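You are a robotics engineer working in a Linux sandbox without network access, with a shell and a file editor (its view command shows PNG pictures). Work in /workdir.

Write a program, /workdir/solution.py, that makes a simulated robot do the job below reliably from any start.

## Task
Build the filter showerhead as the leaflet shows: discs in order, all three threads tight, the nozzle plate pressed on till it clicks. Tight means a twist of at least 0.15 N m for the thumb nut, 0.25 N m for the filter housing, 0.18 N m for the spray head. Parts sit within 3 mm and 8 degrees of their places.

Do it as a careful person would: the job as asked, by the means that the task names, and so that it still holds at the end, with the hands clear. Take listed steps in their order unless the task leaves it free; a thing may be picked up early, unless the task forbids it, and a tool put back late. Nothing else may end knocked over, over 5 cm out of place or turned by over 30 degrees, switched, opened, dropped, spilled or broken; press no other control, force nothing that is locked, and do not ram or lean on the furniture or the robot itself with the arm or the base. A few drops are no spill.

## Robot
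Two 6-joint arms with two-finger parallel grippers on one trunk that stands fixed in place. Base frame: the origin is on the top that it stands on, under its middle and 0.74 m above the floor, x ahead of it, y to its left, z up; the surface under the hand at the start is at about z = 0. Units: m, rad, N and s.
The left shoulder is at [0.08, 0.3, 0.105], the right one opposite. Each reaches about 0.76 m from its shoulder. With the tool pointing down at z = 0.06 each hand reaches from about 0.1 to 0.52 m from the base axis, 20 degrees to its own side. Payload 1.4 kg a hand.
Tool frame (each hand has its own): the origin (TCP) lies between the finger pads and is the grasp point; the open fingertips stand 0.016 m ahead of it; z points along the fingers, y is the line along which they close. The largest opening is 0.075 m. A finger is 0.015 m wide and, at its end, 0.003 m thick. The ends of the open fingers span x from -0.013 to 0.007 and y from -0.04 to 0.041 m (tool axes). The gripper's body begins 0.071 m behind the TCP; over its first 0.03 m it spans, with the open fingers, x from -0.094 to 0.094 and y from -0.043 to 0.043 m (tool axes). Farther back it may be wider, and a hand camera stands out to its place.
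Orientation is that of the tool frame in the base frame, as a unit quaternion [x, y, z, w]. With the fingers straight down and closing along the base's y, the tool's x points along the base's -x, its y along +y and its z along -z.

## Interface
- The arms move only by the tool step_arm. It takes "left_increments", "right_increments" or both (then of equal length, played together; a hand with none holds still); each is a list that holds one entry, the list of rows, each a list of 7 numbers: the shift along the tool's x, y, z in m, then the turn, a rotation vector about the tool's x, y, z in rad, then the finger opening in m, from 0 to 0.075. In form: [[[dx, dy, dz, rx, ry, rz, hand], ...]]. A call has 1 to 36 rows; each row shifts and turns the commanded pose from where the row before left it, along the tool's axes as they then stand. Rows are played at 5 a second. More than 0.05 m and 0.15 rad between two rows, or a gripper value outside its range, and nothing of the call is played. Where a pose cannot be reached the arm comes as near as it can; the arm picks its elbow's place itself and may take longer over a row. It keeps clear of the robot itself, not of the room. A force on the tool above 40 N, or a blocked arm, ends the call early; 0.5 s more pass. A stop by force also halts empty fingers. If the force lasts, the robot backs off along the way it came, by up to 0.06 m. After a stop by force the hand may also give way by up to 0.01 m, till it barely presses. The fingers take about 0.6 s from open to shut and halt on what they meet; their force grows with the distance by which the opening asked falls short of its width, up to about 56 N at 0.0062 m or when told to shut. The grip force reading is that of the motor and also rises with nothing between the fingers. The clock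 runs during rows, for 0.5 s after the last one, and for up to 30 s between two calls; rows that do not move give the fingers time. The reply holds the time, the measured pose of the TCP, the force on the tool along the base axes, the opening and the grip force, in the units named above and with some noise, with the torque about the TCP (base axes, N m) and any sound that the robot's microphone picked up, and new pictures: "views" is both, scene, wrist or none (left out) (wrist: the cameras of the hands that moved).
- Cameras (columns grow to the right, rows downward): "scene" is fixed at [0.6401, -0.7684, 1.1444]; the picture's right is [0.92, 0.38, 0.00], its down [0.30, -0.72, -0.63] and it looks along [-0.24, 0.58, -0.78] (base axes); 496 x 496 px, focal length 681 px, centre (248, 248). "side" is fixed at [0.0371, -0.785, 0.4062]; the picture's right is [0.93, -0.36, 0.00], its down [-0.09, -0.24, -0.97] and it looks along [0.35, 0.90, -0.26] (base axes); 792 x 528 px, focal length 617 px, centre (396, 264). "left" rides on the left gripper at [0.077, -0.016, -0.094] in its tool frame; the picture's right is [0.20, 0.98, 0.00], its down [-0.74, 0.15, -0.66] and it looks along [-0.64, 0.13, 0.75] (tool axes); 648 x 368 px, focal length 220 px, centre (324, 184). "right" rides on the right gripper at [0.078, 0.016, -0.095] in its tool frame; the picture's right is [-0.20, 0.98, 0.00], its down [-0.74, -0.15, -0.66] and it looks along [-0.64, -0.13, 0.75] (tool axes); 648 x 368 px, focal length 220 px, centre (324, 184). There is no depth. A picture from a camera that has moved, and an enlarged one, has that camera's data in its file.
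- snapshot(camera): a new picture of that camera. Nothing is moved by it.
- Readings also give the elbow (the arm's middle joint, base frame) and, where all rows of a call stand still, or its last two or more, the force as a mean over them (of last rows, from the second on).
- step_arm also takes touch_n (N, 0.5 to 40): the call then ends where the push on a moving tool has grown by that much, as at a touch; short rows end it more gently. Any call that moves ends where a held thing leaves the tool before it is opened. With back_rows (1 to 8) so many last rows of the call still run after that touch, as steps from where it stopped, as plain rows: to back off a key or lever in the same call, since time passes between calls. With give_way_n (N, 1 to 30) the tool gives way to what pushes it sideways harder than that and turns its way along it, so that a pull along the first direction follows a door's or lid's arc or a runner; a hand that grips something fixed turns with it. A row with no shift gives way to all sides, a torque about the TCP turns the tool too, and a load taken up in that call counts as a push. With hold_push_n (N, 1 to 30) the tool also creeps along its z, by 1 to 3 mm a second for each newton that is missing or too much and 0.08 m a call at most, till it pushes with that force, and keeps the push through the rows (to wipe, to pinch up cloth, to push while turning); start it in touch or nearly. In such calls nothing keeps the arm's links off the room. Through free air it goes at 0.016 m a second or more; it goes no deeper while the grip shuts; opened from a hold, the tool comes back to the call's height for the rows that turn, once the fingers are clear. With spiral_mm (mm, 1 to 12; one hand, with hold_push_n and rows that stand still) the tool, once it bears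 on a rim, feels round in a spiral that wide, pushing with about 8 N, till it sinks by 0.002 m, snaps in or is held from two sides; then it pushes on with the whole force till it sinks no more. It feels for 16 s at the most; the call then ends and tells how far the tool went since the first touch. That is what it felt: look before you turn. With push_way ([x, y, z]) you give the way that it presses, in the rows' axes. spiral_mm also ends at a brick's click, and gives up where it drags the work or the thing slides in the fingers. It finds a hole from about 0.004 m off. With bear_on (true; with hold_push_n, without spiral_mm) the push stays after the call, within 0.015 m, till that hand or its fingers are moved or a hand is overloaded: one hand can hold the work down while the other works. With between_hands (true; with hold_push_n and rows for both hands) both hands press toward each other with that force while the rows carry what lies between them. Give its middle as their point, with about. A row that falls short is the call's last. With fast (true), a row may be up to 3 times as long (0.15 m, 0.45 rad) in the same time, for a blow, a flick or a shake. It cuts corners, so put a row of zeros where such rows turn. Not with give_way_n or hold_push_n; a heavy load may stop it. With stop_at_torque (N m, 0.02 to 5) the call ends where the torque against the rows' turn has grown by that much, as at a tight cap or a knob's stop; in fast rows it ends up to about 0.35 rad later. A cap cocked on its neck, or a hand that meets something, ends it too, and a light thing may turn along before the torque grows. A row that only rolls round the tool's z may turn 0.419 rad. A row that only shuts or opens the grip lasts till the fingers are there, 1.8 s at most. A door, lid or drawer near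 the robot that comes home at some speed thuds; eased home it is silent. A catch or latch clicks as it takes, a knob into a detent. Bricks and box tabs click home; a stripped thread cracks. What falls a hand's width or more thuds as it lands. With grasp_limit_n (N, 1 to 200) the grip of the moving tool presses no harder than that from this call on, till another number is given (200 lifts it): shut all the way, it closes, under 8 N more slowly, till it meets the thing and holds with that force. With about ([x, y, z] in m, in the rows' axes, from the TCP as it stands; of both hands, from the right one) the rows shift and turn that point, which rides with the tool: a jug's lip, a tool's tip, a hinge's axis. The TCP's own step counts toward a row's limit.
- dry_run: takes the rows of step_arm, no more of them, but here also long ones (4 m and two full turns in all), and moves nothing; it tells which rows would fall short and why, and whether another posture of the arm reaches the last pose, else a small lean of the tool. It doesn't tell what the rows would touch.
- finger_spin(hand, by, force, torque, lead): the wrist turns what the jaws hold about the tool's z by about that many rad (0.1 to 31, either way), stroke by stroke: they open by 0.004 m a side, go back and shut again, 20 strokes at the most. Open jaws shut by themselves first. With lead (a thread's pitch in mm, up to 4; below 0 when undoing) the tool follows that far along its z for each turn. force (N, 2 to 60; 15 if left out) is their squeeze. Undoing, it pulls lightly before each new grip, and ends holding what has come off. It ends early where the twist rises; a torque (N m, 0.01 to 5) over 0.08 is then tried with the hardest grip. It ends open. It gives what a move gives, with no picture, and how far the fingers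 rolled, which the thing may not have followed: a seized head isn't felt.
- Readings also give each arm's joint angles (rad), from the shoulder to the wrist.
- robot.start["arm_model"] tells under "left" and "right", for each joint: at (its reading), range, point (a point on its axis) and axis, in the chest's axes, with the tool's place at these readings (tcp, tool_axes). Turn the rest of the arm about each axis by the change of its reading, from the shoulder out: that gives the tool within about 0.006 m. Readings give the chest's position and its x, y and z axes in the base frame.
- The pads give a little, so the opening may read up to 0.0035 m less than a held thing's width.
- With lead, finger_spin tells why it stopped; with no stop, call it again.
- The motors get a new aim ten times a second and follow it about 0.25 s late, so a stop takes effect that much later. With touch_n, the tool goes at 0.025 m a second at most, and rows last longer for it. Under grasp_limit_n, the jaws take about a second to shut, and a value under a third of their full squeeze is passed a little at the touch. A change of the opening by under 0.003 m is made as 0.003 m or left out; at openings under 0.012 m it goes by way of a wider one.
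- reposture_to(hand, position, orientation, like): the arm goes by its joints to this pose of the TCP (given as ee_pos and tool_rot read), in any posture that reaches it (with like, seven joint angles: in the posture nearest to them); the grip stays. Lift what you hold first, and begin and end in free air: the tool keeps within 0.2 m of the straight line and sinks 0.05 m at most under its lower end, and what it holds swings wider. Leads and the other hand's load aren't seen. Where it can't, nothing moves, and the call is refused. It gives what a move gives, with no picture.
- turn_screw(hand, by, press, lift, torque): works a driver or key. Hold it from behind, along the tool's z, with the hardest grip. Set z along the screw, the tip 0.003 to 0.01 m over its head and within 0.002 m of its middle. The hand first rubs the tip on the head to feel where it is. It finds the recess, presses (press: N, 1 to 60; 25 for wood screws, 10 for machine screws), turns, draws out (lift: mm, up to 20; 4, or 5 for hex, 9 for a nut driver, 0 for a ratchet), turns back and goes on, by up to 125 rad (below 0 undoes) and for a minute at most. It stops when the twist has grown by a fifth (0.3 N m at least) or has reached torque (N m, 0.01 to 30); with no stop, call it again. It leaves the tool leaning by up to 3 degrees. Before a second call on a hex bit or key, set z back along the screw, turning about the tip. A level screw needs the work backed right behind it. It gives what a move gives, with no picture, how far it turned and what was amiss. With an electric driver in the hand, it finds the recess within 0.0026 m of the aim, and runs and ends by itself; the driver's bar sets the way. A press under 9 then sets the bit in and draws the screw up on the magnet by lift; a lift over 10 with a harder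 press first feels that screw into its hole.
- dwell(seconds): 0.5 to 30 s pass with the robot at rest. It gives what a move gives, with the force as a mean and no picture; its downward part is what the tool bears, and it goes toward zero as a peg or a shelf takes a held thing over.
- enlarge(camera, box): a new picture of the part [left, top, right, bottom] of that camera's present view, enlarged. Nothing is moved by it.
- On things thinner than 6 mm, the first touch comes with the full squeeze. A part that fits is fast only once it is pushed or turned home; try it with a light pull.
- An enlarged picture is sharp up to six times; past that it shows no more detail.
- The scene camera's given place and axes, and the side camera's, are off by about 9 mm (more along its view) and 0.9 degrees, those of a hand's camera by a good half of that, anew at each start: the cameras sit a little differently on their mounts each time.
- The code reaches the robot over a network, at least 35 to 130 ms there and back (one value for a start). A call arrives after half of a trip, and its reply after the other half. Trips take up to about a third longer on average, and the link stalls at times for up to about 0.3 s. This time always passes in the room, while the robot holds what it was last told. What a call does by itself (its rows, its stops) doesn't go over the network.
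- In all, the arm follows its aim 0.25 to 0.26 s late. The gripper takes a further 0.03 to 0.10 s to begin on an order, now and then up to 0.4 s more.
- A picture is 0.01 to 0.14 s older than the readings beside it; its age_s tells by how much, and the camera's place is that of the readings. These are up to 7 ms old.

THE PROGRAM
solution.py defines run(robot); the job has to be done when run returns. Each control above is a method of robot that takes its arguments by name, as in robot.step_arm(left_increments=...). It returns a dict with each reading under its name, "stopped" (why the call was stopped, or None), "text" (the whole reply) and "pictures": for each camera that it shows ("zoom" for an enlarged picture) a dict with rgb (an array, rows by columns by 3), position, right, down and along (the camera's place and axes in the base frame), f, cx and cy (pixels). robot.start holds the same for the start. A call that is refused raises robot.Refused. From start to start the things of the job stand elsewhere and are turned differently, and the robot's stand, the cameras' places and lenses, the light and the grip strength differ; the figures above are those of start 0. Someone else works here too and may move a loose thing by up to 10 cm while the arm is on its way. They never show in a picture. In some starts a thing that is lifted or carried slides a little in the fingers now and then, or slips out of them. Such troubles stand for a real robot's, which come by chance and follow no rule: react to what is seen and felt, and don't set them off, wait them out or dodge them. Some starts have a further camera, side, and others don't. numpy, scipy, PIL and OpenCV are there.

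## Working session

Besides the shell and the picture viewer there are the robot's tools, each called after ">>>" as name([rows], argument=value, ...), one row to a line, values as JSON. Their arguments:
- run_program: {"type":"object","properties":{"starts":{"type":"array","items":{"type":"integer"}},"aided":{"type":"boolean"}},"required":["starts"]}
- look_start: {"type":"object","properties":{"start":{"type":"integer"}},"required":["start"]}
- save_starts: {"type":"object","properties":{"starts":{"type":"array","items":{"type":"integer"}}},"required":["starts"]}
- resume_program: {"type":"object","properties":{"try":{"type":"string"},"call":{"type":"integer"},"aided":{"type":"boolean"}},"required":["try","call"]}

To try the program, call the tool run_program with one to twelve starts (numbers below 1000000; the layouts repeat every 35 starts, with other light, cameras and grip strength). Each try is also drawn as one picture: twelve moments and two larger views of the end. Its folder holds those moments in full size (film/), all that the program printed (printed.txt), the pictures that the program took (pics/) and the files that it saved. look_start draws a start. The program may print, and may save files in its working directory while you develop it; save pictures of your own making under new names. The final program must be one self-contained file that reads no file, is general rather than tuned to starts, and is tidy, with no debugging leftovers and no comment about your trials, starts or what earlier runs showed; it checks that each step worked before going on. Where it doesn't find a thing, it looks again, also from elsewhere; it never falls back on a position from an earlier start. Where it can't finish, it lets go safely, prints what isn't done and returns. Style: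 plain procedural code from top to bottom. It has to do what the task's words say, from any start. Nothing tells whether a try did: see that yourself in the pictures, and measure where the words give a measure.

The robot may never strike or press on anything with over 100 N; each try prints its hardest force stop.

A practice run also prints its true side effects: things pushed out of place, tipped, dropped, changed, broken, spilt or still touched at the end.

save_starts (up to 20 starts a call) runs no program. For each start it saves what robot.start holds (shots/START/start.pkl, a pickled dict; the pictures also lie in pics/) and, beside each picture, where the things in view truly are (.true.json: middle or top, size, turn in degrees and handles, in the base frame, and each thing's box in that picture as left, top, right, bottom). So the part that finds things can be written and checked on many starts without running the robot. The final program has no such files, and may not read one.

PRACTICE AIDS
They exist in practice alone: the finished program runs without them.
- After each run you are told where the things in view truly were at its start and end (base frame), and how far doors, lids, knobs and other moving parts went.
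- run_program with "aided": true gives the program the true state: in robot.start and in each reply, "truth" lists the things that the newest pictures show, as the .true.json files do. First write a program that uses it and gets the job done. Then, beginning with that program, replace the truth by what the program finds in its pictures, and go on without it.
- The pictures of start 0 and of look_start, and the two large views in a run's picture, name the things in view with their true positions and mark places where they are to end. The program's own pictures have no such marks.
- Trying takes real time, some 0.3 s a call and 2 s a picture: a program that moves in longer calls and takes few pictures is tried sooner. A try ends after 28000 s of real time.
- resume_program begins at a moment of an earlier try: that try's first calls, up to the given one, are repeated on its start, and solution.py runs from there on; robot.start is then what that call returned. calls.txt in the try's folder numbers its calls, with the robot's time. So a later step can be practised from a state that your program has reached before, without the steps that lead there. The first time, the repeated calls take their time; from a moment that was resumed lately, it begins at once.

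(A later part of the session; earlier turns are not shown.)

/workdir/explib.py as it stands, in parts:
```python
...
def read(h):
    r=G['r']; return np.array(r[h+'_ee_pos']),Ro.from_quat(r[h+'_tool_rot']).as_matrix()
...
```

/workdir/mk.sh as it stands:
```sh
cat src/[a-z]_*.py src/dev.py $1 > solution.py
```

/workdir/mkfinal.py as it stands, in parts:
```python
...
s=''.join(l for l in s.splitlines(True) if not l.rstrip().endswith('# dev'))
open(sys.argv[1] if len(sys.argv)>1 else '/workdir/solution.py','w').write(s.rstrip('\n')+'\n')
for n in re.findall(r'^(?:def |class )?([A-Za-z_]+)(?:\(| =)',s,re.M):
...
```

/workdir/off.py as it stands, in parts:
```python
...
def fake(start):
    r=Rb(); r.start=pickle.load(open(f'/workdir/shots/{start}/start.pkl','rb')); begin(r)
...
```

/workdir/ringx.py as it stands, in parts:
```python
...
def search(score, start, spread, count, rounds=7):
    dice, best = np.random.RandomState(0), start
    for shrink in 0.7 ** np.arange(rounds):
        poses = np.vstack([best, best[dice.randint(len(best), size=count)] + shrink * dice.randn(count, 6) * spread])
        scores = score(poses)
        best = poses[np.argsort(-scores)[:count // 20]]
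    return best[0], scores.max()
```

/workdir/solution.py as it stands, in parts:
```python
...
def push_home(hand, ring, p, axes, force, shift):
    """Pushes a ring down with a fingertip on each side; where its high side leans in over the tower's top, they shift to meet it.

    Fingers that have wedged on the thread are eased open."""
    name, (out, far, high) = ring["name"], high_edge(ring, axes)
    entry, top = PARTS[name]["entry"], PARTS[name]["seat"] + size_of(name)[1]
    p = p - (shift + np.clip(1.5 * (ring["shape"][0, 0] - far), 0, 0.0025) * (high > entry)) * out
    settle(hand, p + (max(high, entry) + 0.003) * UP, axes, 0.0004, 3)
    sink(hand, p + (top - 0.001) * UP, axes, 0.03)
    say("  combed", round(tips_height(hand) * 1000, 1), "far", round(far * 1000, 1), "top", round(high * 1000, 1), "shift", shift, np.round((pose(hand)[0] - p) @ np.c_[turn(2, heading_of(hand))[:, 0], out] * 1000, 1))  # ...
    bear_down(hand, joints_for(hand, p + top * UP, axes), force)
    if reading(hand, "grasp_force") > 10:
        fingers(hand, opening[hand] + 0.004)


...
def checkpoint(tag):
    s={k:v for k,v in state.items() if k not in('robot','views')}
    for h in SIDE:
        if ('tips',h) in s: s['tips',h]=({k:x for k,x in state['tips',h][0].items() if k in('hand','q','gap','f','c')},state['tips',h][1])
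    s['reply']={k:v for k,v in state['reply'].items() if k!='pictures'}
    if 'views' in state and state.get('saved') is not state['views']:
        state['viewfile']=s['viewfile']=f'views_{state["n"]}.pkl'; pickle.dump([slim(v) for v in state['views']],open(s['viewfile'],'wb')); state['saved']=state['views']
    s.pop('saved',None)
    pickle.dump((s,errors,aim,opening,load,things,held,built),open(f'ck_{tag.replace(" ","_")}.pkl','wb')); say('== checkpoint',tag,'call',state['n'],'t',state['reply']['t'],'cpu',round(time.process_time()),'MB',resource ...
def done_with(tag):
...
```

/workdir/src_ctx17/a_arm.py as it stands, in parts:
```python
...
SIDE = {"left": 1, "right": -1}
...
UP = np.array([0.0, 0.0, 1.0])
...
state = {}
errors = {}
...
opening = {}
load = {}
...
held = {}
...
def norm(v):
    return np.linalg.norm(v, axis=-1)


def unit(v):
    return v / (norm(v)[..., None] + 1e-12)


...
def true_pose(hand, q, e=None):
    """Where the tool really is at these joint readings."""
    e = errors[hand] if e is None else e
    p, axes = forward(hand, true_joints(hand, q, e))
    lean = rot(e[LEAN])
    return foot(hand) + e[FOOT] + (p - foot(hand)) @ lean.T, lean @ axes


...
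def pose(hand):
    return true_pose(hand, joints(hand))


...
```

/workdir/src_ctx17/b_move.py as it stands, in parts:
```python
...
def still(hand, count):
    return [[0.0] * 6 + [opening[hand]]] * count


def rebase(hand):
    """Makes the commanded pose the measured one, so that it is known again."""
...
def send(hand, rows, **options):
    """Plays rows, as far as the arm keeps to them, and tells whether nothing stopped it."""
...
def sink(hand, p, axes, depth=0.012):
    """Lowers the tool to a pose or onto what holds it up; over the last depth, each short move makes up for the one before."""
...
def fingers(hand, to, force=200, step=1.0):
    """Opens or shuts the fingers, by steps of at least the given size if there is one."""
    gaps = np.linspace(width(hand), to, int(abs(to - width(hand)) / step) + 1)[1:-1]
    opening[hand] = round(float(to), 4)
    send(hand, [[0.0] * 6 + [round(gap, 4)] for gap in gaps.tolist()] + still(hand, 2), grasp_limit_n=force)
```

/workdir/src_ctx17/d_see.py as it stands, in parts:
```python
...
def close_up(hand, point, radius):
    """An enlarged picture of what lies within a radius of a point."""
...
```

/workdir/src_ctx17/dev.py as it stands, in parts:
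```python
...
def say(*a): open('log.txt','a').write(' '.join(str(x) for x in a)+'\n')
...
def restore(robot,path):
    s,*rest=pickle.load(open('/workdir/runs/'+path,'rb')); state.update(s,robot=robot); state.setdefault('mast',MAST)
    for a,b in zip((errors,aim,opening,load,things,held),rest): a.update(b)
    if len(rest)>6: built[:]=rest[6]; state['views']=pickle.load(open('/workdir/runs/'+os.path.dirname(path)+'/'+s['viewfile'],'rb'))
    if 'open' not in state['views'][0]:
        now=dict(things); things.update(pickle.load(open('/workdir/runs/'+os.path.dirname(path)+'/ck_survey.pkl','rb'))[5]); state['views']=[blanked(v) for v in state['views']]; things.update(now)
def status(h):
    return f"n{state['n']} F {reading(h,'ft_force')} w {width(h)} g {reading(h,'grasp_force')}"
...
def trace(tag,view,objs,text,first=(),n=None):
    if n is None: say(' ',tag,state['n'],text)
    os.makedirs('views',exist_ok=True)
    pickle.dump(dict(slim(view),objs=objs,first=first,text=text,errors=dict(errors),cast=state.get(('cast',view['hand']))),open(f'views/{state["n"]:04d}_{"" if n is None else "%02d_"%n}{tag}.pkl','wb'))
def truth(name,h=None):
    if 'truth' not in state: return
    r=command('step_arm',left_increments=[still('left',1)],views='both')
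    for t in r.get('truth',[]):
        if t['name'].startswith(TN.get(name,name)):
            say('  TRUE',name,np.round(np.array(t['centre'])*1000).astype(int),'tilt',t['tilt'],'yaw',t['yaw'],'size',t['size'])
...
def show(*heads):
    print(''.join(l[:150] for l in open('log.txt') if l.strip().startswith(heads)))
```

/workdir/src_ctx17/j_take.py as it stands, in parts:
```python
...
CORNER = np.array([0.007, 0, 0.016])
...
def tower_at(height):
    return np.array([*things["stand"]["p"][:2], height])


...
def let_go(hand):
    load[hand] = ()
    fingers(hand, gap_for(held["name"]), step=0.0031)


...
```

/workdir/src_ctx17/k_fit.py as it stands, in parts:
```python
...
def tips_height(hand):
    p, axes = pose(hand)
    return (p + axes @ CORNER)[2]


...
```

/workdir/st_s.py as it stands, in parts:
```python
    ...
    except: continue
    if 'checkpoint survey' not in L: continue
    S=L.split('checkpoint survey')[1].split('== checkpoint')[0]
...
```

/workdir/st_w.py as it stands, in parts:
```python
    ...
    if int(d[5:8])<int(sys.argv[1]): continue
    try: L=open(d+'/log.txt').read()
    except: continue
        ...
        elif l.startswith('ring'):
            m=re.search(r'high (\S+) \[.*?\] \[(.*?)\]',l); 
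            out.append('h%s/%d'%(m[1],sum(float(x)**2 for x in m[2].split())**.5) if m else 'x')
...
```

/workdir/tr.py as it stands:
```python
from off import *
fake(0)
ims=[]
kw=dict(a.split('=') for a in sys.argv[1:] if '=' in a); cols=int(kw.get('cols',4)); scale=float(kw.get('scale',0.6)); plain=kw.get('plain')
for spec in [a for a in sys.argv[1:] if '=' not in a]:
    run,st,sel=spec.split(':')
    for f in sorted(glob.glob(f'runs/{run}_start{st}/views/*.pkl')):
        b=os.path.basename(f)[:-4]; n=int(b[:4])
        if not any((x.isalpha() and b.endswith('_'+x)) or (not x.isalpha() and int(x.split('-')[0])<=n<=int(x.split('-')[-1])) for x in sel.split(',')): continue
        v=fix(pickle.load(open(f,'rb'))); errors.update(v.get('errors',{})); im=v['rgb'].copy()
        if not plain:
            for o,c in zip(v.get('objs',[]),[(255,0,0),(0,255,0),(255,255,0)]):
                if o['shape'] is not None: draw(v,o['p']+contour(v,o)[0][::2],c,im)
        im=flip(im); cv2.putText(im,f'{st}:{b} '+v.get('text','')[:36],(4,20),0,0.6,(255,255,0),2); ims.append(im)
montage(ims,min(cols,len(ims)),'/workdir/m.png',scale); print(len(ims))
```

```bash
cd /workdir && cat > st_w2.py <<'EOF'
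from off import *
fake(0)
for d in sorted(glob.glob('runs/0[789]*_start*')):
    if int(d[5:8])<78: continue
    V=[]
    for f in sorted(glob.glob(d+'/views/*_tower.pkl')+glob.glob(d+'/views/*_ring.pkl')):
        if int(os.path.basename(f)[:4])<600: continue
        v=pickle.load(open(f,'rb')); v.pop('rgb'); v['f_']=f; V.append(v)
    last=None; tw=[]
    for v in V:
        o=v['objs'][-1]
        if 'tower' in v['f_'] and o.get('name')=='washer' and 'hand' in o:
            tw.append(v)
            if o['hand']==v['hand']: last=v
        elif 'ring' in v['f_'] and last is not None:
            errors.update(last['errors']); p,A=true_pose(last['hand'],last['q']); ah=unit(A[:,2]*[1,1,0]); sd=np.cross(UP,ah)
            o0=tw[-1]['objs'][-1]; rel=o0['p']-(p+A@CORNER)
            s=f"{d[5:]:16} {last['hand'][0]} dent {norm(o0.get('dent',np.zeros(3))):.2f} rel ahead {rel@ah*1000:5.1f} z {rel[2]*1000:5.1f} lean {np.degrees(o0['axis']@ah):4.0f} {np.degrees(last['objs'][-1]['axis']@sd):4.0f} "
            print(s,'-> tilt ahead %4.0f side %4.0f'%(np.degrees(o['axis']@ah),np.degrees(o['axis']@sd)) if o.get('name')=='washer' else '-> LOST')
            last=None
EOF
python st_w2.py
```

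```text
078_start16      r dent 0.44 rel ahead  -0.7 z  -0.7 lean    2    0  -> LOST
078_start17      r dent 0.41 rel ahead   1.3 z   0.8 lean   -6   -1  -> tilt ahead  -22 side    3
078_start18      r dent 0.00 rel ahead  -0.0 z  -0.6 lean    2   -8  -> tilt ahead  -15 side  -18
078_start22      l dent 0.34 rel ahead  -1.0 z  -0.8 lean    3    1  -> tilt ahead    2 side   36
078_start29      r dent 0.00 rel ahead   2.4 z   2.4 lean   -1   -2  -> tilt ahead    1 side    1
079_start15      l dent 0.31 rel ahead   1.0 z  -0.5 lean    3    1  -> tilt ahead  -19 side   12
079_start19      r dent 0.00 rel ahead   0.8 z   1.3 lean    1    3  -> tilt ahead    0 side    2
079_start21      r dent 0.37 rel ahead   0.3 z   0.5 lean    1   -2  -> tilt ahead    1 side  -27
079_start23      r dent 0.00 rel ahead  -0.8 z   5.0 lean    5    6  -> tilt ahead  -12 side   32
079_start23      l dent 0.31 rel ahead  -0.8 z  -4.8 lean  -11    2  -> LOST
079_start23      l dent 0.43 rel ahead   8.6 z  -0.3 lean    1    8  -> LOST
079_start25      l dent 0.42 rel ahead   0.8 z   0.7 lean  -11    1  -> tilt ahead  -15 side  -28
079_start26      l dent 0.54 rel ahead  -0.1 z  -1.2 lean   -0   -2  -> tilt ahead    1 side   -0
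080_start27      r dent 0.37 rel ahead   1.6 z  -0.0 lean    1    0  -> tilt ahead    0 side   -1
080_start28      r dent 0.34 rel ahead   0.5 z  -0.1 lean    1   -1  -> tilt ahead   -3 side   -1
080_start30      l dent 0.41 rel ahead   0.7 z  -0.2 lean   -0   -0  -> tilt ahead    1 side    0
080_start31      r dent 0.33 rel ahead   0.3 z  -0.7 lean    1    0  -> tilt ahead  -14 side    4
080_start32      r dent 0.34 rel ahead   0.3 z   0.3 lean   -0   -0  -> tilt ahead   -6 side  -33
080_start34      r dent 0.30 rel ahead   0.5 z   0.0 lean    0   -2  -> tilt ahead  -18 side   -6
081_start1029    r dent 0.34 rel ahead   2.1 z   1.0 lean    0   -2  -> tilt ahead    3 side  -40
081_start1031    r dent 0.39 rel ahead   2.0 z  -0.7 lean    3    2  -> tilt ahead   -0 side   -1
081_start1035    r dent 0.02 rel ahead   0.4 z  -0.3 lean    2   -3  -> tilt ahead    4 side   25
081_start1037    r dent 0.42 rel ahead   2.0 z  -0.2 lean   -2    0  -> tilt ahead  -22 side   -9
081_start1038    r dent 0.29 rel ahead   1.3 z   1.8 lean   -1   -1  -> tilt ahead  -31 side   13
081_start1040    l dent 0.32 rel ahead   1.8 z   0.2 lean    1   -0  -> tilt ahead    1 side    0
082_start1022    r dent 0.42 rel ahead  -3.8 z   0.1 lean    1    0  -> tilt ahead   21 side   -5
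082_start1024    l dent 0.42 rel ahead   3.8 z  -0.7 lean    2    0  -> tilt ahead   21 side    8
082_start1026    l dent 0.35 rel ahead   1.2 z   0.3 lean   -1   -0  -> tilt ahead    8 side   24
082_start1028    r dent 0.34 rel ahead   0.4 z   1.4 lean   -1    1  -> tilt ahead   -9 side  -27
083_start1018    l dent 0.02 rel ahead   0.1 z   0.0 lean   -0    2  -> tilt ahead  -23 side    8
083_start1019    r dent 0.36 rel ahead   2.0 z   1.9 lean   -2    0  -> tilt ahead  -32 side    7
083_start1025    r dent 0.01 rel ahead  -0.2 z   0.8 lean   -7    3  -> tilt ahead    2 side    1
083_start1039    l dent 0.33 rel ahead   0.5 z  -1.7 lean   -0    0  -> tilt ahead    0 side    0
083_start1048    l dent 0.41 rel ahead   0.8 z  -1.2 lean    2   -0  -> tilt ahead   32 side   -6
084_start1050    r dent 0.34 rel ahead   0.8 z   1.6 lean   -0    2  -> tilt ahead   12 side   23
084_start1051    r dent 0.32 rel ahead   0.1 z   0.9 lean    1   -0  -> tilt ahead   -9 side  -13
084_start1055    r dent 0.00 rel ahead  -5.4 z   1.2 lean   12    2  -> tilt ahead   -0 side    1
084_start1056    l dent 0.00 rel ahead   0.3 z   0.7 lean   -1   -2  -> tilt ahead    0 side    2
084_start1079    l dent 0.34 rel ahead   0.4 z  -1.3 lean   -0    1  -> tilt ahead    1 side   -0
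089_start1088    l dent 0.29 rel ahead   0.6 z   2.4 lean   -5    1  -> tilt ahead  -25 side    9
089_start1097    l dent 0.41 rel ahead   1.0 z  -0.7 lean   -2   -1  -> tilt ahead    1 side   -0
089_start1102    r dent 0.35 rel ahead  -1.6 z   1.7 lean   -2   -2  -> tilt ahead  -26 side   -7
089_start1103    r dent 0.01 rel ahead   0.5 z   1.8 lean   -0   -4  -> tilt ahead  -17 side  -18
089_start1117    r dent 0.34 rel ahead  -0.7 z   3.0 lean   -0    1  -> tilt ahead   13 side  -22
090_start1093    r dent 0.35 rel ahead  -1.5 z   0.9 lean    4   -1  -> tilt ahead  -28 side    5
094_start1121    r dent 0.34 rel ahead   0.2 z   1.3 lean    1   -0  -> tilt ahead   -0 side    1
094_start1128    l dent 0.43 rel ahead   0.9 z   1.0 lean  -11   -1  -> tilt ahead    2 side    1
094_start1130    r dent 0.35 rel ahead   1.9 z   0.4 lean   -0    0  -> tilt ahead    1 side   40
094_start1144    l dent 0.43 rel ahead   4.6 z  -1.5 lean   -1    1  -> tilt ahead    0 side   -0
094_start1150    l dent 0.43 rel ahead   0.0 z  -2.2 lean    1    2  -> LOST
094_start1150    r dent 0.42 rel ahead  -1.1 z   0.6 lean    0    1  -> tilt ahead    0 side    0
097_start1155    r dent 0.34 rel ahead   0.6 z  -1.2 lean   -0    0  -> LOST
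097_start1157    r dent 0.34 rel ahead   0.5 z   1.0 lean   -2    3  -> tilt ahead  -20 side   20
097_start1159    r dent 0.32 rel ahead   1.7 z   0.8 lean   -0   -3  -> tilt ahead    1 side   -0
097_start1160    l dent 0.32 rel ahead  -0.9 z  -1.0 lean    2    3  -> tilt ahead    7 side   25
097_start1161    l dent 0.30 rel ahead   0.0 z  -0.7 lean   -1   -2  -> tilt ahead  -15 side    9
097_start1162    l dent 0.42 rel ahead   0.9 z   0.3 lean   -6   -4  -> tilt ahead  -15 side   35
```

```bash
cd /workdir && cat > st_s2.py <<'EOF'
import glob,re,numpy as np
R=[]
for d in sorted(glob.glob('runs/0[789]*_start*')):
    if int(d[5:8])<78: continue
    try: L=open(d+'/log.txt').read()
    except: continue
    if 'checkpoint survey' not in L: continue
    src=open(d+'/solution.py').read(); rule=[l.strip() for l in src.split('\n') if 'np.clip(1.5 * (ring' in l or '- far), 0' in l or '- far, 0' in l]
    S=[l.strip() for l in L.split('checkpoint survey')[1].split('== checkpoint')[0].split('\n') if l.strip().startswith(('ring','combed','pushed'))]
    for i,l in enumerate(S):
        if l.startswith('combed') and i+2<len(S) and S[i+1].startswith('pushed'):
            w=l.split(); far,top=float(w[3]),float(w[5]); sh=float(w[7]) if 'shift' in l else 0
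            a=re.search(r'high (\S+) \[.*?\] \[(.*?)\]',S[i-1]); b=re.search(r'high (\S+)',S[i+2])
            if not(a and b) or top<74: continue
            z=float(S[i+1][:S[i+1].index(']')].replace('[',' ').split()[-1])
            R.append((d[5:].replace('_start',':'),far,np.hypot(*map(float,a[2].split())),sh*1000,min(max(1.5*(25-far),0),2.5)+sh*1000,z,float(a[1])-float(b[1]),l[l.rfind('['):] if '[' in l else '',hash(rule[0])%100 if rule else 0))
last=None
for r in R:
    if r[0]=='097:1162': continue
    print(('\n'+r[0]+' r%d'%r[8] if r[0]!=last else ''),'(f%.1f t%.0f s%.1f z%.0f d%.0f)'%(r[1],r[2],r[4],r[5],r[6]),end=''); last=r[0]
EOF
python st_s2.py; echo; for r in 080_start27 083_start1048 084_start1051 089_start1088; do grep -n "ring\[\"shape\"\]\[0, 0\] - far\|push_home(hand" runs/$r/solution.py; done; grep -n "def ground" -A8 src/*.py
```

```text
078:18 r52 (f23.5 t5 s2.2 z68 d2)
078:22 r52 (f23.8 t11 s1.8 z63 d12)
078:29 r52 (f23.6 t4 s2.1 z65 d10)
079:15 r52 (f23.7 t6 s2.0 z63 d10)
079:23 r52 (f24.6 t8 s0.6 z64 d2)
079:26 r52 (f24.2 t10 s1.2 z62 d11)
080:27 r52 (f24.4 t10 s0.9 z63 d8)
080:28 r52 (f23.7 t6 s2.0 z64 d3)
080:31 r52 (f23.9 t6 s1.7 z65 d3)
080:32 r52 (f24.2 t12 s1.2 z62 d11)
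080:34 r52 (f24.0 t6 s1.5 z66 d3)
081:1029 r52 (f24.1 t7 s1.3 z65 d3)
081:1031 r52 (f23.4 t13 s2.4 z63 d13)
081:1037 r52 (f24.4 t7 s0.9 z67 d2)
081:1040 r52 (f25.2 t8 s0.0 z69 d1) (f25.5 t7 s1.0 z66 d3)
082:1018 r52 (f24.3 t4 s1.0 z67 d2)
082:1022 r52 (f24.6 t4 s0.6 z63 d10)
082:1024 r52 (f25.3 t6 s0.0 z66 d5)
082:1026 r52 (f24.7 t6 s0.5 z62 d10)
082:1028 r52 (f23.9 t10 s1.7 z72 d1) (f24.0 t10 s2.5 z63 d10)
083:1025 r52 (f23.4 t6 s2.4 z63 d-0) (f23.2 t11 s3.5 z71 d-0) (f23.2 t11 s1.5 z60 d9)
083:1048 r52 (f23.9 t9 s1.7 z69 d1) (f21.6 t15 s3.5 z62 d-1) (f21.7 t15 s2.5 z64 d1) (f22.2 t12 s3.5 z64 d1) (f22.6 t13 s1.5 z61 d-1) (f22.3 t14 s2.5 z61 d-1) (f21.8 t14 s3.5 z69 d3) (f23.4 t11 s2.4 z62 d12)
084:1051 r52 (f23.1 t6 s2.5 z65 d-1) (f22.6 t12 s3.5 z64 d-1) (f22.2 t13 s1.5 z60 d-1) (f21.8 t15 s2.5 z67 d2) (f22.9 t12 s2.5 z72 d-0) (f23.0 t12 s3.5 z72 d0) (f23.0 t11 s1.5 z62 d0) (f23.0 t12 s2.5 z70 d0) (f23.1 t11 s3.5 z68 d0) (f23.1 t12 s1.5 z63 d8)
084:1079 r52 (f24.0 t6 s1.5 z67 d4)
089:1088 r52 (f24.0 t7 s1.5 z62 d11)
089:1093 r52 (f24.7 t6 s0.5 z61 d8)
089:1103 r52 (f24.1 t7 s1.3 z67 d1) (f23.8 t6 s1.8 z65 d2)
094:1128 r52 (f24.4 t8 s0.9 z63 d5)
094:1130 r52 (f24.3 t6 s1.0 z63 d-0) (f23.3 t10 s3.5 z70 d0) (f23.3 t9 s1.5 z61 d-0) (f23.3 t10 s2.5 z62 d8)
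094:1149 r52 (f23.9 t6 s1.7 z66 d3)
097:1155 r52 (f24.6 t7 s0.6 z61 d11)
097:1160 r52 (f24.2 t9 s1.2 z63 d11)
097:1161 r52 (f24.6 t9 s0.6 z62 d10)
1826:def push_home(hand, ring, p, axes, force, shift):
1830:    p = p - (shift + np.clip(1.5 * (ring["shape"][0, 0] - far), 0, 0.0025) * (high > entry)) * out
1850:                push_home(hand, ring, middle, axes, force + 3 * (idle > 1), (0, 0.001, -0.001)[idle % 3])
1853:def push_home(hand, ring, p, axes, force, shift):
1857:    p = p - (shift + np.clip(1.5 * (ring["shape"][0, 0] - far), 0, 0.0025) * (high > entry)) * out
1877:                push_home(hand, ring, middle, axes, force + 3 * (idle > 1), (0, 0.001, -0.001)[idle % 3])
1885:def push_home(hand, ring, p, axes, force, shift):
1891:    p = p - (shift + np.clip(1.5 * (ring["shape"][0, 0] - far), 0, 0.0025) * (high > entry)) * out
1913:                push_home(hand, ring, middle, axes, force + 3 * (idle > 1), (0, 0.001, -0.001)[idle % 3])
1929:def push_home(hand, ring, p, axes, force, shift):
1935:    p = p - (shift + np.clip(1.5 * (ring["shape"][0, 0] - far), 0, 0.0025) * (high > entry)) * out
1957:                push_home(hand, ring, middle, axes, force + 3 * (idle > 1), (0, 0.001, -0.001)[idle % 3])
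src/h_find.py:88:def ground(places):
src/h_find.py-89-    """The height of what a thing would lie on at these places."""
src/h_find.py-90-    rests = np.array(things["board"]["posts"] + things["stand"]["posts"][:2])
src/h_find.py-91-    return ((beside(places, rests) < 0.003) * rests[:, 3]).max(-1)
src/h_find.py-92-
src/h_find.py-93-
src/h_find.py-94-def candidates(kind, views, middle, reach, posts, drop=None, earlier=()):
src/h_find.py-95-    """The likeliest poses for a kind of thing within reach of a point, clear of the posts.
src/h_find.py-96-
```

```bash
cd /workdir
sed -n 1262,1270p runs/097_start1155/calls.txt | cut -c1-300; cat src/d_see.py | sed -n 1,63p
cat > e76.py <<'EOF'


def shot(tag):
    for h in SIDE:
        v=close_up(h,tower_at(0.205),0.025); trace('rel',v,[],tag+' '+status('right')[-16:])
def run(robot):
    restore(robot,'097_start1155/ck_flow_limiter.pkl'); state['reply']=robot.start; state['truth']={}
    h='right'; opening[h]=0
    shot('before')
    for gap in (0.0163,0.0197,0.0231,0.0265):
        opening[h]=gap; send(h,still(h,1),grasp_limit_n=200); shot(str(gap))
    truth('washer')
EOF
sh mk.sh e76.py
```

```text
1262 1905.9 s step_arm
1263 1906.7 s step_arm
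1264 1907.5 s step_arm
1265 1908.2 s step_arm
1266 1909.0 s step_arm
1267 1911.2 s step_arm
1268 1912.4 s step_arm
1269 1915.2 s step_arm
1270 1916.3 s step_arm


# ---------------------------------------------------------------- pictures

def camera_axes(picture):
    return Rotation.from_matrix(np.array([picture["right"], picture["down"], picture["along"]]).T).as_matrix()


def camera_at(hand, p, axes, e=None):
    """The place and axes of a hand's camera for a tool pose."""
    e = errors[hand] if e is None else e
    offset, mounted = state["mount"][hand]
    return p + axes @ (offset + e[MOUNT]), axes @ rot(e[SKEW]) @ mounted


def view_of(hand, picture):
    """A hand camera's picture, with the joint readings at which it was taken."""
    return placed({"hand": hand, "q": joints(hand), "gap": width(hand), "other": (joints(OTHER[hand]), width(OTHER[hand])),
                   "rgb": np.asarray(picture["rgb"]),
                   "f": picture["f"], "c": np.array([picture["cx"], picture["cy"]]) - 0.5})


def placed(view):
    """Sets where the camera really was, by the present knowledge of the arm."""
    view["p"], view["R"] = camera_at(view["hand"], *true_pose(view["hand"], view["q"]))
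    return view


def project(view, points):
    local = (points - view["p"]) @ view["R"]
    return view["c"] + view["f"] * local[..., :2] / np.maximum(local[..., 2:], 1e-3)


def rays(view, pixels):
    flat = (np.asarray(pixels) - view["c"]) / view["f"]
    return unit(np.concatenate([flat, np.ones(flat.shape[:-1] + (1,))], -1) @ view["R"].T)


def snapshot(hand):
    return view_of(hand, command("snapshot", camera=hand)["pictures"][hand])


def close_up(hand, point, radius):
    """An enlarged picture of what lies within a radius of a point."""
    f, size = state["lens"][hand]
    p, axes = camera_at(hand, *pose(hand))
    local = (point - p) @ axes
    depth = max(local[2], 0.03)
    half = np.clip(f * radius * norm(local) / depth ** 2, size[1] / 12, size[1] / 2) * size / size[1]
    corner = np.clip(size / 2 + f * local[:2] / depth - half, 0, size - 2 * half)
    box = [int(v) for v in (*corner, *(corner + 2 * half))]
    return view_of(hand, command("enlarge", camera=hand, box=box)["pictures"]["zoom"])


def begin(robot):
    """Takes in the robot's first readings."""
    state.update(robot=robot, reply=robot.start, mount={}, lens={}, mast=MAST)
    for hand in SIDE:
        errors[hand], opening[hand], load[hand] = USUAL.copy(), WIDE, ()
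        aim[hand] = p, axes = forward(hand, joints(hand))
        picture = robot.start["pictures"][hand]
        state["mount"][hand] = (np.array(picture["position"]) - p) @ axes, axes.T @ camera_axes(picture)
        state["lens"][hand] = picture["f"], np.array(np.shape(picture["rgb"])[1::-1])
```

>>> resume_program(try="097_start1155", call=1266, aided=true)

```text
start 1155: the program ran to its end; ended at 1915 s after 15 calls; force stops 0; side effects: none; picture: runs/098_start1155/film.png
truly, at the start (base frame, m): housing seal middle [0.332, -0.222, 0.019], turned -85.0 degrees; mesh screen middle [0.548, -0.107, 0.004], turned 136.0 degrees; copper filter disc middle [0.422, 0.104, 0.007], turned -140.0 degrees; calcium filter disc middle [0.309, 0.22, 0.007], turned 124.0 degrees; carbon filter disc middle [0.504, 0.269, 0.007], turned 155.0 degrees; clay filter disc middle [0.542, 0.103, 0.007], turned 165.0 degrees; zeolite filter disc middle [0.411, 0.199, 0.007], turned 30.0 degrees; mesh screen middle [0.247, 0.054, 0.004], turned -2.0 degrees; flow limiter middle [0.33, -0.131, 0.01], turned 85.0 degrees; rubber washer middle [0.34, -0.28, 0.02], turned -90.0 degrees; thumb nut middle [0.33, 0.102, 0.007], turned -65.0 degrees; filter housing middle [0.605, -0.172, 0.029], turned 79.0 degrees; spray head middle [0.299, -0.025, 0.031], turned 76.0 degrees; nozzle plate middle [0.427, -0.155, 0.007], turned -76.0 degrees; leaflet middle [0.715, 0.176, 0.133], turned -90.0 degrees
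truly, at the end (base frame, m): housing seal middle [0.41, -0.05, 0.063], turned -112.0 degrees; mesh screen middle [0.41, -0.049, 0.078], turned 147.0 degrees; copper filter disc middle [0.41, -0.049, 0.088], turned 170.0 degrees; calcium filter disc middle [0.411, -0.05, 0.101], turned 46.0 degrees; carbon filter disc middle [0.411, -0.05, 0.114], turned 79.0 degrees; clay filter disc middle [0.41, -0.049, 0.127], turned 161.0 degrees; zeolite filter disc middle [0.411, -0.05, 0.14], turned -36.0 degrees; mesh screen middle [0.411, -0.05, 0.151], turned -35.0 degrees; flow limiter middle [0.41, -0.049, 0.195], turned 86.0 degrees; rubber washer middle [0.41, -0.05, 0.203], turned -55.0 degrees; thumb nut middle [0.41, -0.05, 0.161], turned -98.0 degrees; filter housing middle [0.41, -0.05, 0.131], turned 120.0 degrees; spray head middle [0.299, -0.025, 0.031], turned 76.0 degrees; nozzle plate middle [0.427, -0.155, 0.007], turned -76.0 degrees; leaflet middle [0.715, 0.176, 0.133], turned -90.0 degrees
```

```bash
cd /workdir; cat runs/098*/log.txt; python tr.py 098:1155:rel cols=4 scale=0.6
```

```text
  rel 1238 before ] w 0.0129 g 4.0
  rel 1239 before ] w 0.0129 g 4.0
  rel 1241 0.0163 ] w 0.0162 g 1.6
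  rel 1242 0.0163 ] w 0.0162 g 1.6
  rel 1244 0.0197 ] w 0.0201 g 0.0
  rel 1245 0.0197 ] w 0.0201 g 0.0
  rel 1247 0.0231 ] w 0.0231 g 0.0
  rel 1248 0.0231 ] w 0.0231 g 0.0
  rel 1250 0.0265 ] w 0.0261 g 0.0
  rel 1251 0.0265 ] w 0.0261 g 0.0
  TRUE washer [410 -50 203] tilt 26 yaw -55.0 size [0.021, 0.02, 0.005]
10
```

View /workdir/m.png

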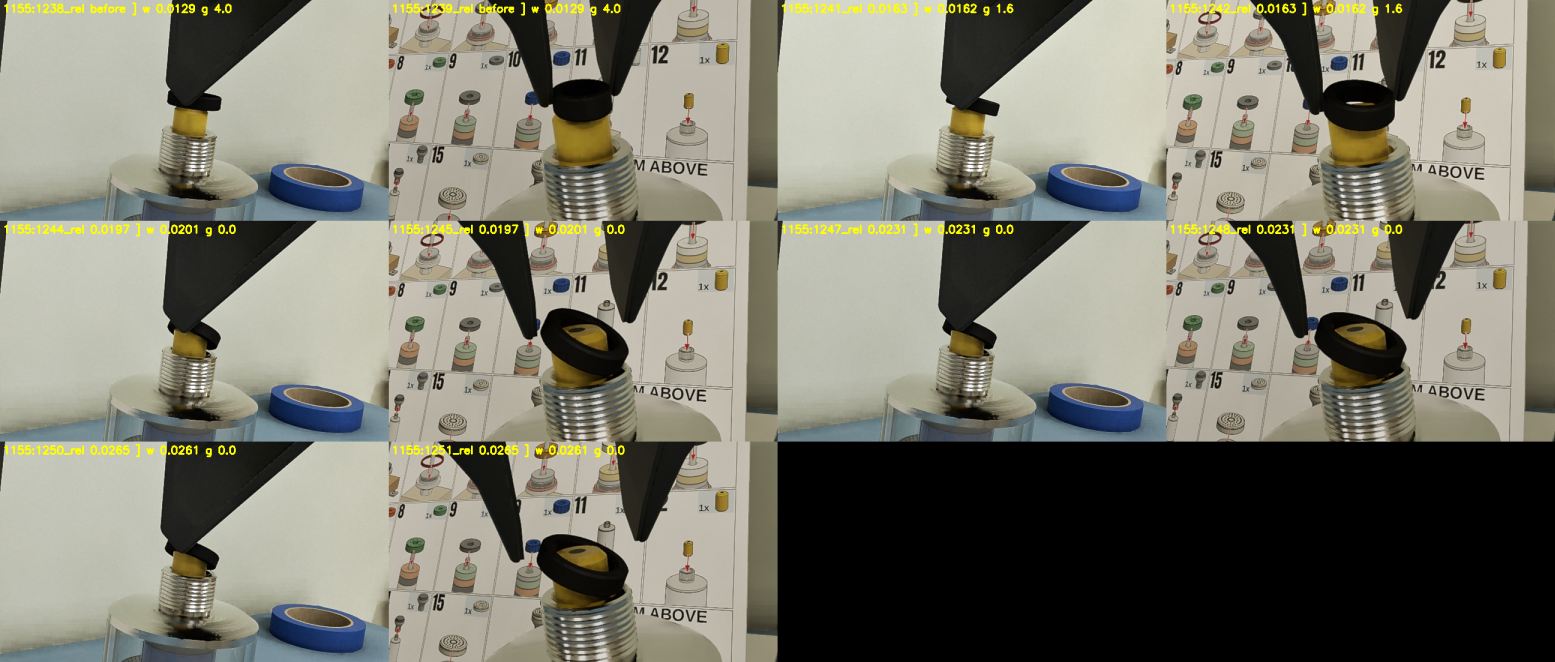

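```bash
cd /workdir && cat > e76.py <<'EOF'


def shot(tag):
    for h in SIDE:
        v=close_up(h,tower_at(0.205),0.025); trace('rel',v,[],tag+' '+status('right')[-16:])
def run(robot):
    restore(robot,'097_start1155/ck_flow_limiter.pkl'); state['reply']=robot.start; state['truth']={}
    h='right'; opening[h]=0; held['name']='washer'
    let_go(h)
    truth('washer'); show('TRUE','TEXT')
EOF
sh mk.sh e76.py
```

```text
(no output)
```

>>> resume_program(try="097_start1155", call=1266, aided=true)

```text
start 1155: the program ran to its end; ended at 1912 s after 2 calls; force stops 0; side effects: none; picture: runs/099_start1155/film.png
truly, at the start (base frame, m): housing seal middle [0.332, -0.222, 0.019], turned -85.0 degrees; mesh screen middle [0.548, -0.107, 0.004], turned 136.0 degrees; copper filter disc middle [0.422, 0.104, 0.007], turned -140.0 degrees; calcium filter disc middle [0.309, 0.22, 0.007], turned 124.0 degrees; carbon filter disc middle [0.504, 0.269, 0.007], turned 155.0 degrees; clay filter disc middle [0.542, 0.103, 0.007], turned 165.0 degrees; zeolite filter disc middle [0.411, 0.199, 0.007], turned 30.0 degrees; mesh screen middle [0.247, 0.054, 0.004], turned -2.0 degrees; flow limiter middle [0.33, -0.131, 0.01], turned 85.0 degrees; rubber washer middle [0.34, -0.28, 0.02], turned -90.0 degrees; thumb nut middle [0.33, 0.102, 0.007], turned -65.0 degrees; filter housing middle [0.605, -0.172, 0.029], turned 79.0 degrees; spray head middle [0.299, -0.025, 0.031], turned 76.0 degrees; nozzle plate middle [0.427, -0.155, 0.007], turned -76.0 degrees; leaflet middle [0.715, 0.176, 0.133], turned -90.0 degrees
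truly, at the end (base frame, m): housing seal middle [0.41, -0.05, 0.063], turned -112.0 degrees; mesh screen middle [0.41, -0.049, 0.078], turned 147.0 degrees; copper filter disc middle [0.41, -0.049, 0.088], turned 170.0 degrees; calcium filter disc middle [0.411, -0.05, 0.101], turned 46.0 degrees; carbon filter disc middle [0.411, -0.05, 0.114], turned 79.0 degrees; clay filter disc middle [0.41, -0.049, 0.127], turned 161.0 degrees; zeolite filter disc middle [0.411, -0.05, 0.14], turned -36.0 degrees; mesh screen middle [0.411, -0.05, 0.151], turned -35.0 degrees; flow limiter middle [0.41, -0.049, 0.195], turned 86.0 degrees; rubber washer middle [0.376, -0.106, 0.01], turned -157.0 degrees; thumb nut middle [0.41, -0.05, 0.161], turned -98.0 degrees; filter housing middle [0.41, -0.05, 0.131], turned 120.0 degrees; spray head middle [0.299, -0.025, 0.031], turned 76.0 degrees; nozzle plate middle [0.427, -0.155, 0.007], turned -76.0 degrees; leaflet middle [0.715, 0.176, 0.133], turned -90.0 degrees
  TEXT 1238 heard: thud
  TRUE washer [ 376 -106   10] tilt 90 yaw -157.0 size [0.021, 0.02, 0.005]
```

```bash
cd /workdir && sed -i 's/    let_go(h)/    fingers(h,0.0368)/' e76.py && sh mk.sh e76.py
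```

```text
(no output)
```

>>> resume_program(try="097_start1155", call=1266, aided=true)

```text
start 1155: the program ran to its end; ended at 1911 s after 2 calls; force stops 0; side effects: none; picture: runs/100_start1155/film.png
truly, at the start (base frame, m): housing seal middle [0.332, -0.222, 0.019], turned -85.0 degrees; mesh screen middle [0.548, -0.107, 0.004], turned 136.0 degrees; copper filter disc middle [0.422, 0.104, 0.007], turned -140.0 degrees; calcium filter disc middle [0.309, 0.22, 0.007], turned 124.0 degrees; carbon filter disc middle [0.504, 0.269, 0.007], turned 155.0 degrees; clay filter disc middle [0.542, 0.103, 0.007], turned 165.0 degrees; zeolite filter disc middle [0.411, 0.199, 0.007], turned 30.0 degrees; mesh screen middle [0.247, 0.054, 0.004], turned -2.0 degrees; flow limiter middle [0.33, -0.131, 0.01], turned 85.0 degrees; rubber washer middle [0.34, -0.28, 0.02], turned -90.0 degrees; thumb nut middle [0.33, 0.102, 0.007], turned -65.0 degrees; filter housing middle [0.605, -0.172, 0.029], turned 79.0 degrees; spray head middle [0.299, -0.025, 0.031], turned 76.0 degrees; nozzle plate middle [0.427, -0.155, 0.007], turned -76.0 degrees; leaflet middle [0.715, 0.176, 0.133], turned -90.0 degrees
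truly, at the end (base frame, m): housing seal middle [0.41, -0.05, 0.063], turned -112.0 degrees; mesh screen middle [0.41, -0.049, 0.078], turned 147.0 degrees; copper filter disc middle [0.41, -0.049, 0.088], turned 170.0 degrees; calcium filter disc middle [0.411, -0.05, 0.101], turned 46.0 degrees; carbon filter disc middle [0.411, -0.05, 0.114], turned 79.0 degrees; clay filter disc middle [0.41, -0.049, 0.127], turned 161.0 degrees; zeolite filter disc middle [0.411, -0.05, 0.14], turned -36.0 degrees; mesh screen middle [0.411, -0.05, 0.151], turned -35.0 degrees; flow limiter middle [0.41, -0.049, 0.195], turned 86.0 degrees; rubber washer middle [0.41, -0.051, 0.204], turned -46.0 degrees; thumb nut middle [0.41, -0.05, 0.161], turned -98.0 degrees; filter housing middle [0.41, -0.05, 0.131], turned 120.0 degrees; spray head middle [0.299, -0.025, 0.031], turned 76.0 degrees; nozzle plate middle [0.427, -0.155, 0.007], turned -76.0 degrees; leaflet middle [0.715, 0.176, 0.133], turned -90.0 degrees
  TRUE washer [410 -51 204] tilt 40 yaw -46.0 size [0.021, 0.02, 0.005]
```

```bash
cd /workdir && cat > e76.py <<'EOF'


def shot(tag):
    for h in SIDE:
        v=close_up(h,tower_at(0.205),0.025); trace('rel',v,[],tag+' '+status('right')[-16:]+' %.1f'%(tips_height('right')*1000))
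def run(robot):
    restore(robot,'097_start1155/ck_flow_limiter.pkl'); state['reply']=robot.start; state['truth']={}
    hand='right'; opening[hand]=0; held['name']='washer'
    p,axes=pose(hand); say('tips',tips_height(hand)); p=p-tips_height(hand)*UP
    rebase(hand); say('tips',tips_height(hand))
    for gap,tips in ((0.0165,0.2035),(0.0198,0.2)):
        fingers(hand,gap)
        sink(hand,p+tips*UP,axes); say('gaps',state['gaps'])
        shot(str(gap))
    let_go(hand); shot('end')
    truth('washer'); show('TRUE','TEXT','tips','gaps','rel')
EOF
sh mk.sh e76.py
```

```text
(no output)
```

>>> resume_program(try="097_start1155", call=1266, aided=true)

```text
start 1155: the program ran to its end; ended at 1919 s after 16 calls; force stops 0; side effects: none; picture: runs/101_start1155/film.png
truly, at the start (base frame, m): housing seal middle [0.332, -0.222, 0.019], turned -85.0 degrees; mesh screen middle [0.548, -0.107, 0.004], turned 136.0 degrees; copper filter disc middle [0.422, 0.104, 0.007], turned -140.0 degrees; calcium filter disc middle [0.309, 0.22, 0.007], turned 124.0 degrees; carbon filter disc middle [0.504, 0.269, 0.007], turned 155.0 degrees; clay filter disc middle [0.542, 0.103, 0.007], turned 165.0 degrees; zeolite filter disc middle [0.411, 0.199, 0.007], turned 30.0 degrees; mesh screen middle [0.247, 0.054, 0.004], turned -2.0 degrees; flow limiter middle [0.33, -0.131, 0.01], turned 85.0 degrees; rubber washer middle [0.34, -0.28, 0.02], turned -90.0 degrees; thumb nut middle [0.33, 0.102, 0.007], turned -65.0 degrees; filter housing middle [0.605, -0.172, 0.029], turned 79.0 degrees; spray head middle [0.299, -0.025, 0.031], turned 76.0 degrees; nozzle plate middle [0.427, -0.155, 0.007], turned -76.0 degrees; leaflet middle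 [0.715, 0.176, 0.133], turned -90.0 degrees
truly, at the end (base frame, m): housing seal middle [0.41, -0.05, 0.063], turned -112.0 degrees; mesh screen middle [0.41, -0.049, 0.078], turned 147.0 degrees; copper filter disc middle [0.41, -0.049, 0.088], turned 170.0 degrees; calcium filter disc middle [0.411, -0.05, 0.101], turned 46.0 degrees; carbon filter disc middle [0.411, -0.05, 0.114], turned 79.0 degrees; clay filter disc middle [0.41, -0.049, 0.127], turned 161.0 degrees; zeolite filter disc middle [0.411, -0.05, 0.14], turned -36.0 degrees; mesh screen middle [0.411, -0.05, 0.151], turned -35.0 degrees; flow limiter middle [0.41, -0.051, 0.195], turned 82.0 degrees; rubber washer middle [0.411, -0.051, 0.203], turned -66.0 degrees; thumb nut middle [0.41, -0.05, 0.161], turned -98.0 degrees; filter housing middle [0.41, -0.05, 0.131], turned 120.0 degrees; spray head middle [0.299, -0.025, 0.031], turned 76.0 degrees; nozzle plate middle [0.427, -0.155, 0.007], turned -76.0 degrees; leaflet middle [0.715, 0.176, 0.133], turned -90.0 degrees
tips 0.2068867359317062
tips 0.20720820314914273
gaps [ 1.6 -0.3]
  rel 1242 0.0165 ] w 0.0168 g 0.2 203.1
  rel 1243 0.0165 ] w 0.0168 g 0.2 203.1
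gaps [0.7 0.8 0.4]
  rel 1248 0.0198 ] w 0.0198 g 0.5 200.5
  rel 1249 0.0198 ] w 0.0198 g 0.5 200.5
  rel 1251 end ] w 0.0366 g 0.1 197.7
  rel 1252 end ] w 0.0366 g 0.1 197.7
  TRUE washer [411 -51 203] tilt 27 yaw -66.0 size [0.021, 0.02, 0.005]
```

```bash
cd /workdir && python tr.py 101:1155:rel cols=3 scale=0.7
```

```text
6
```

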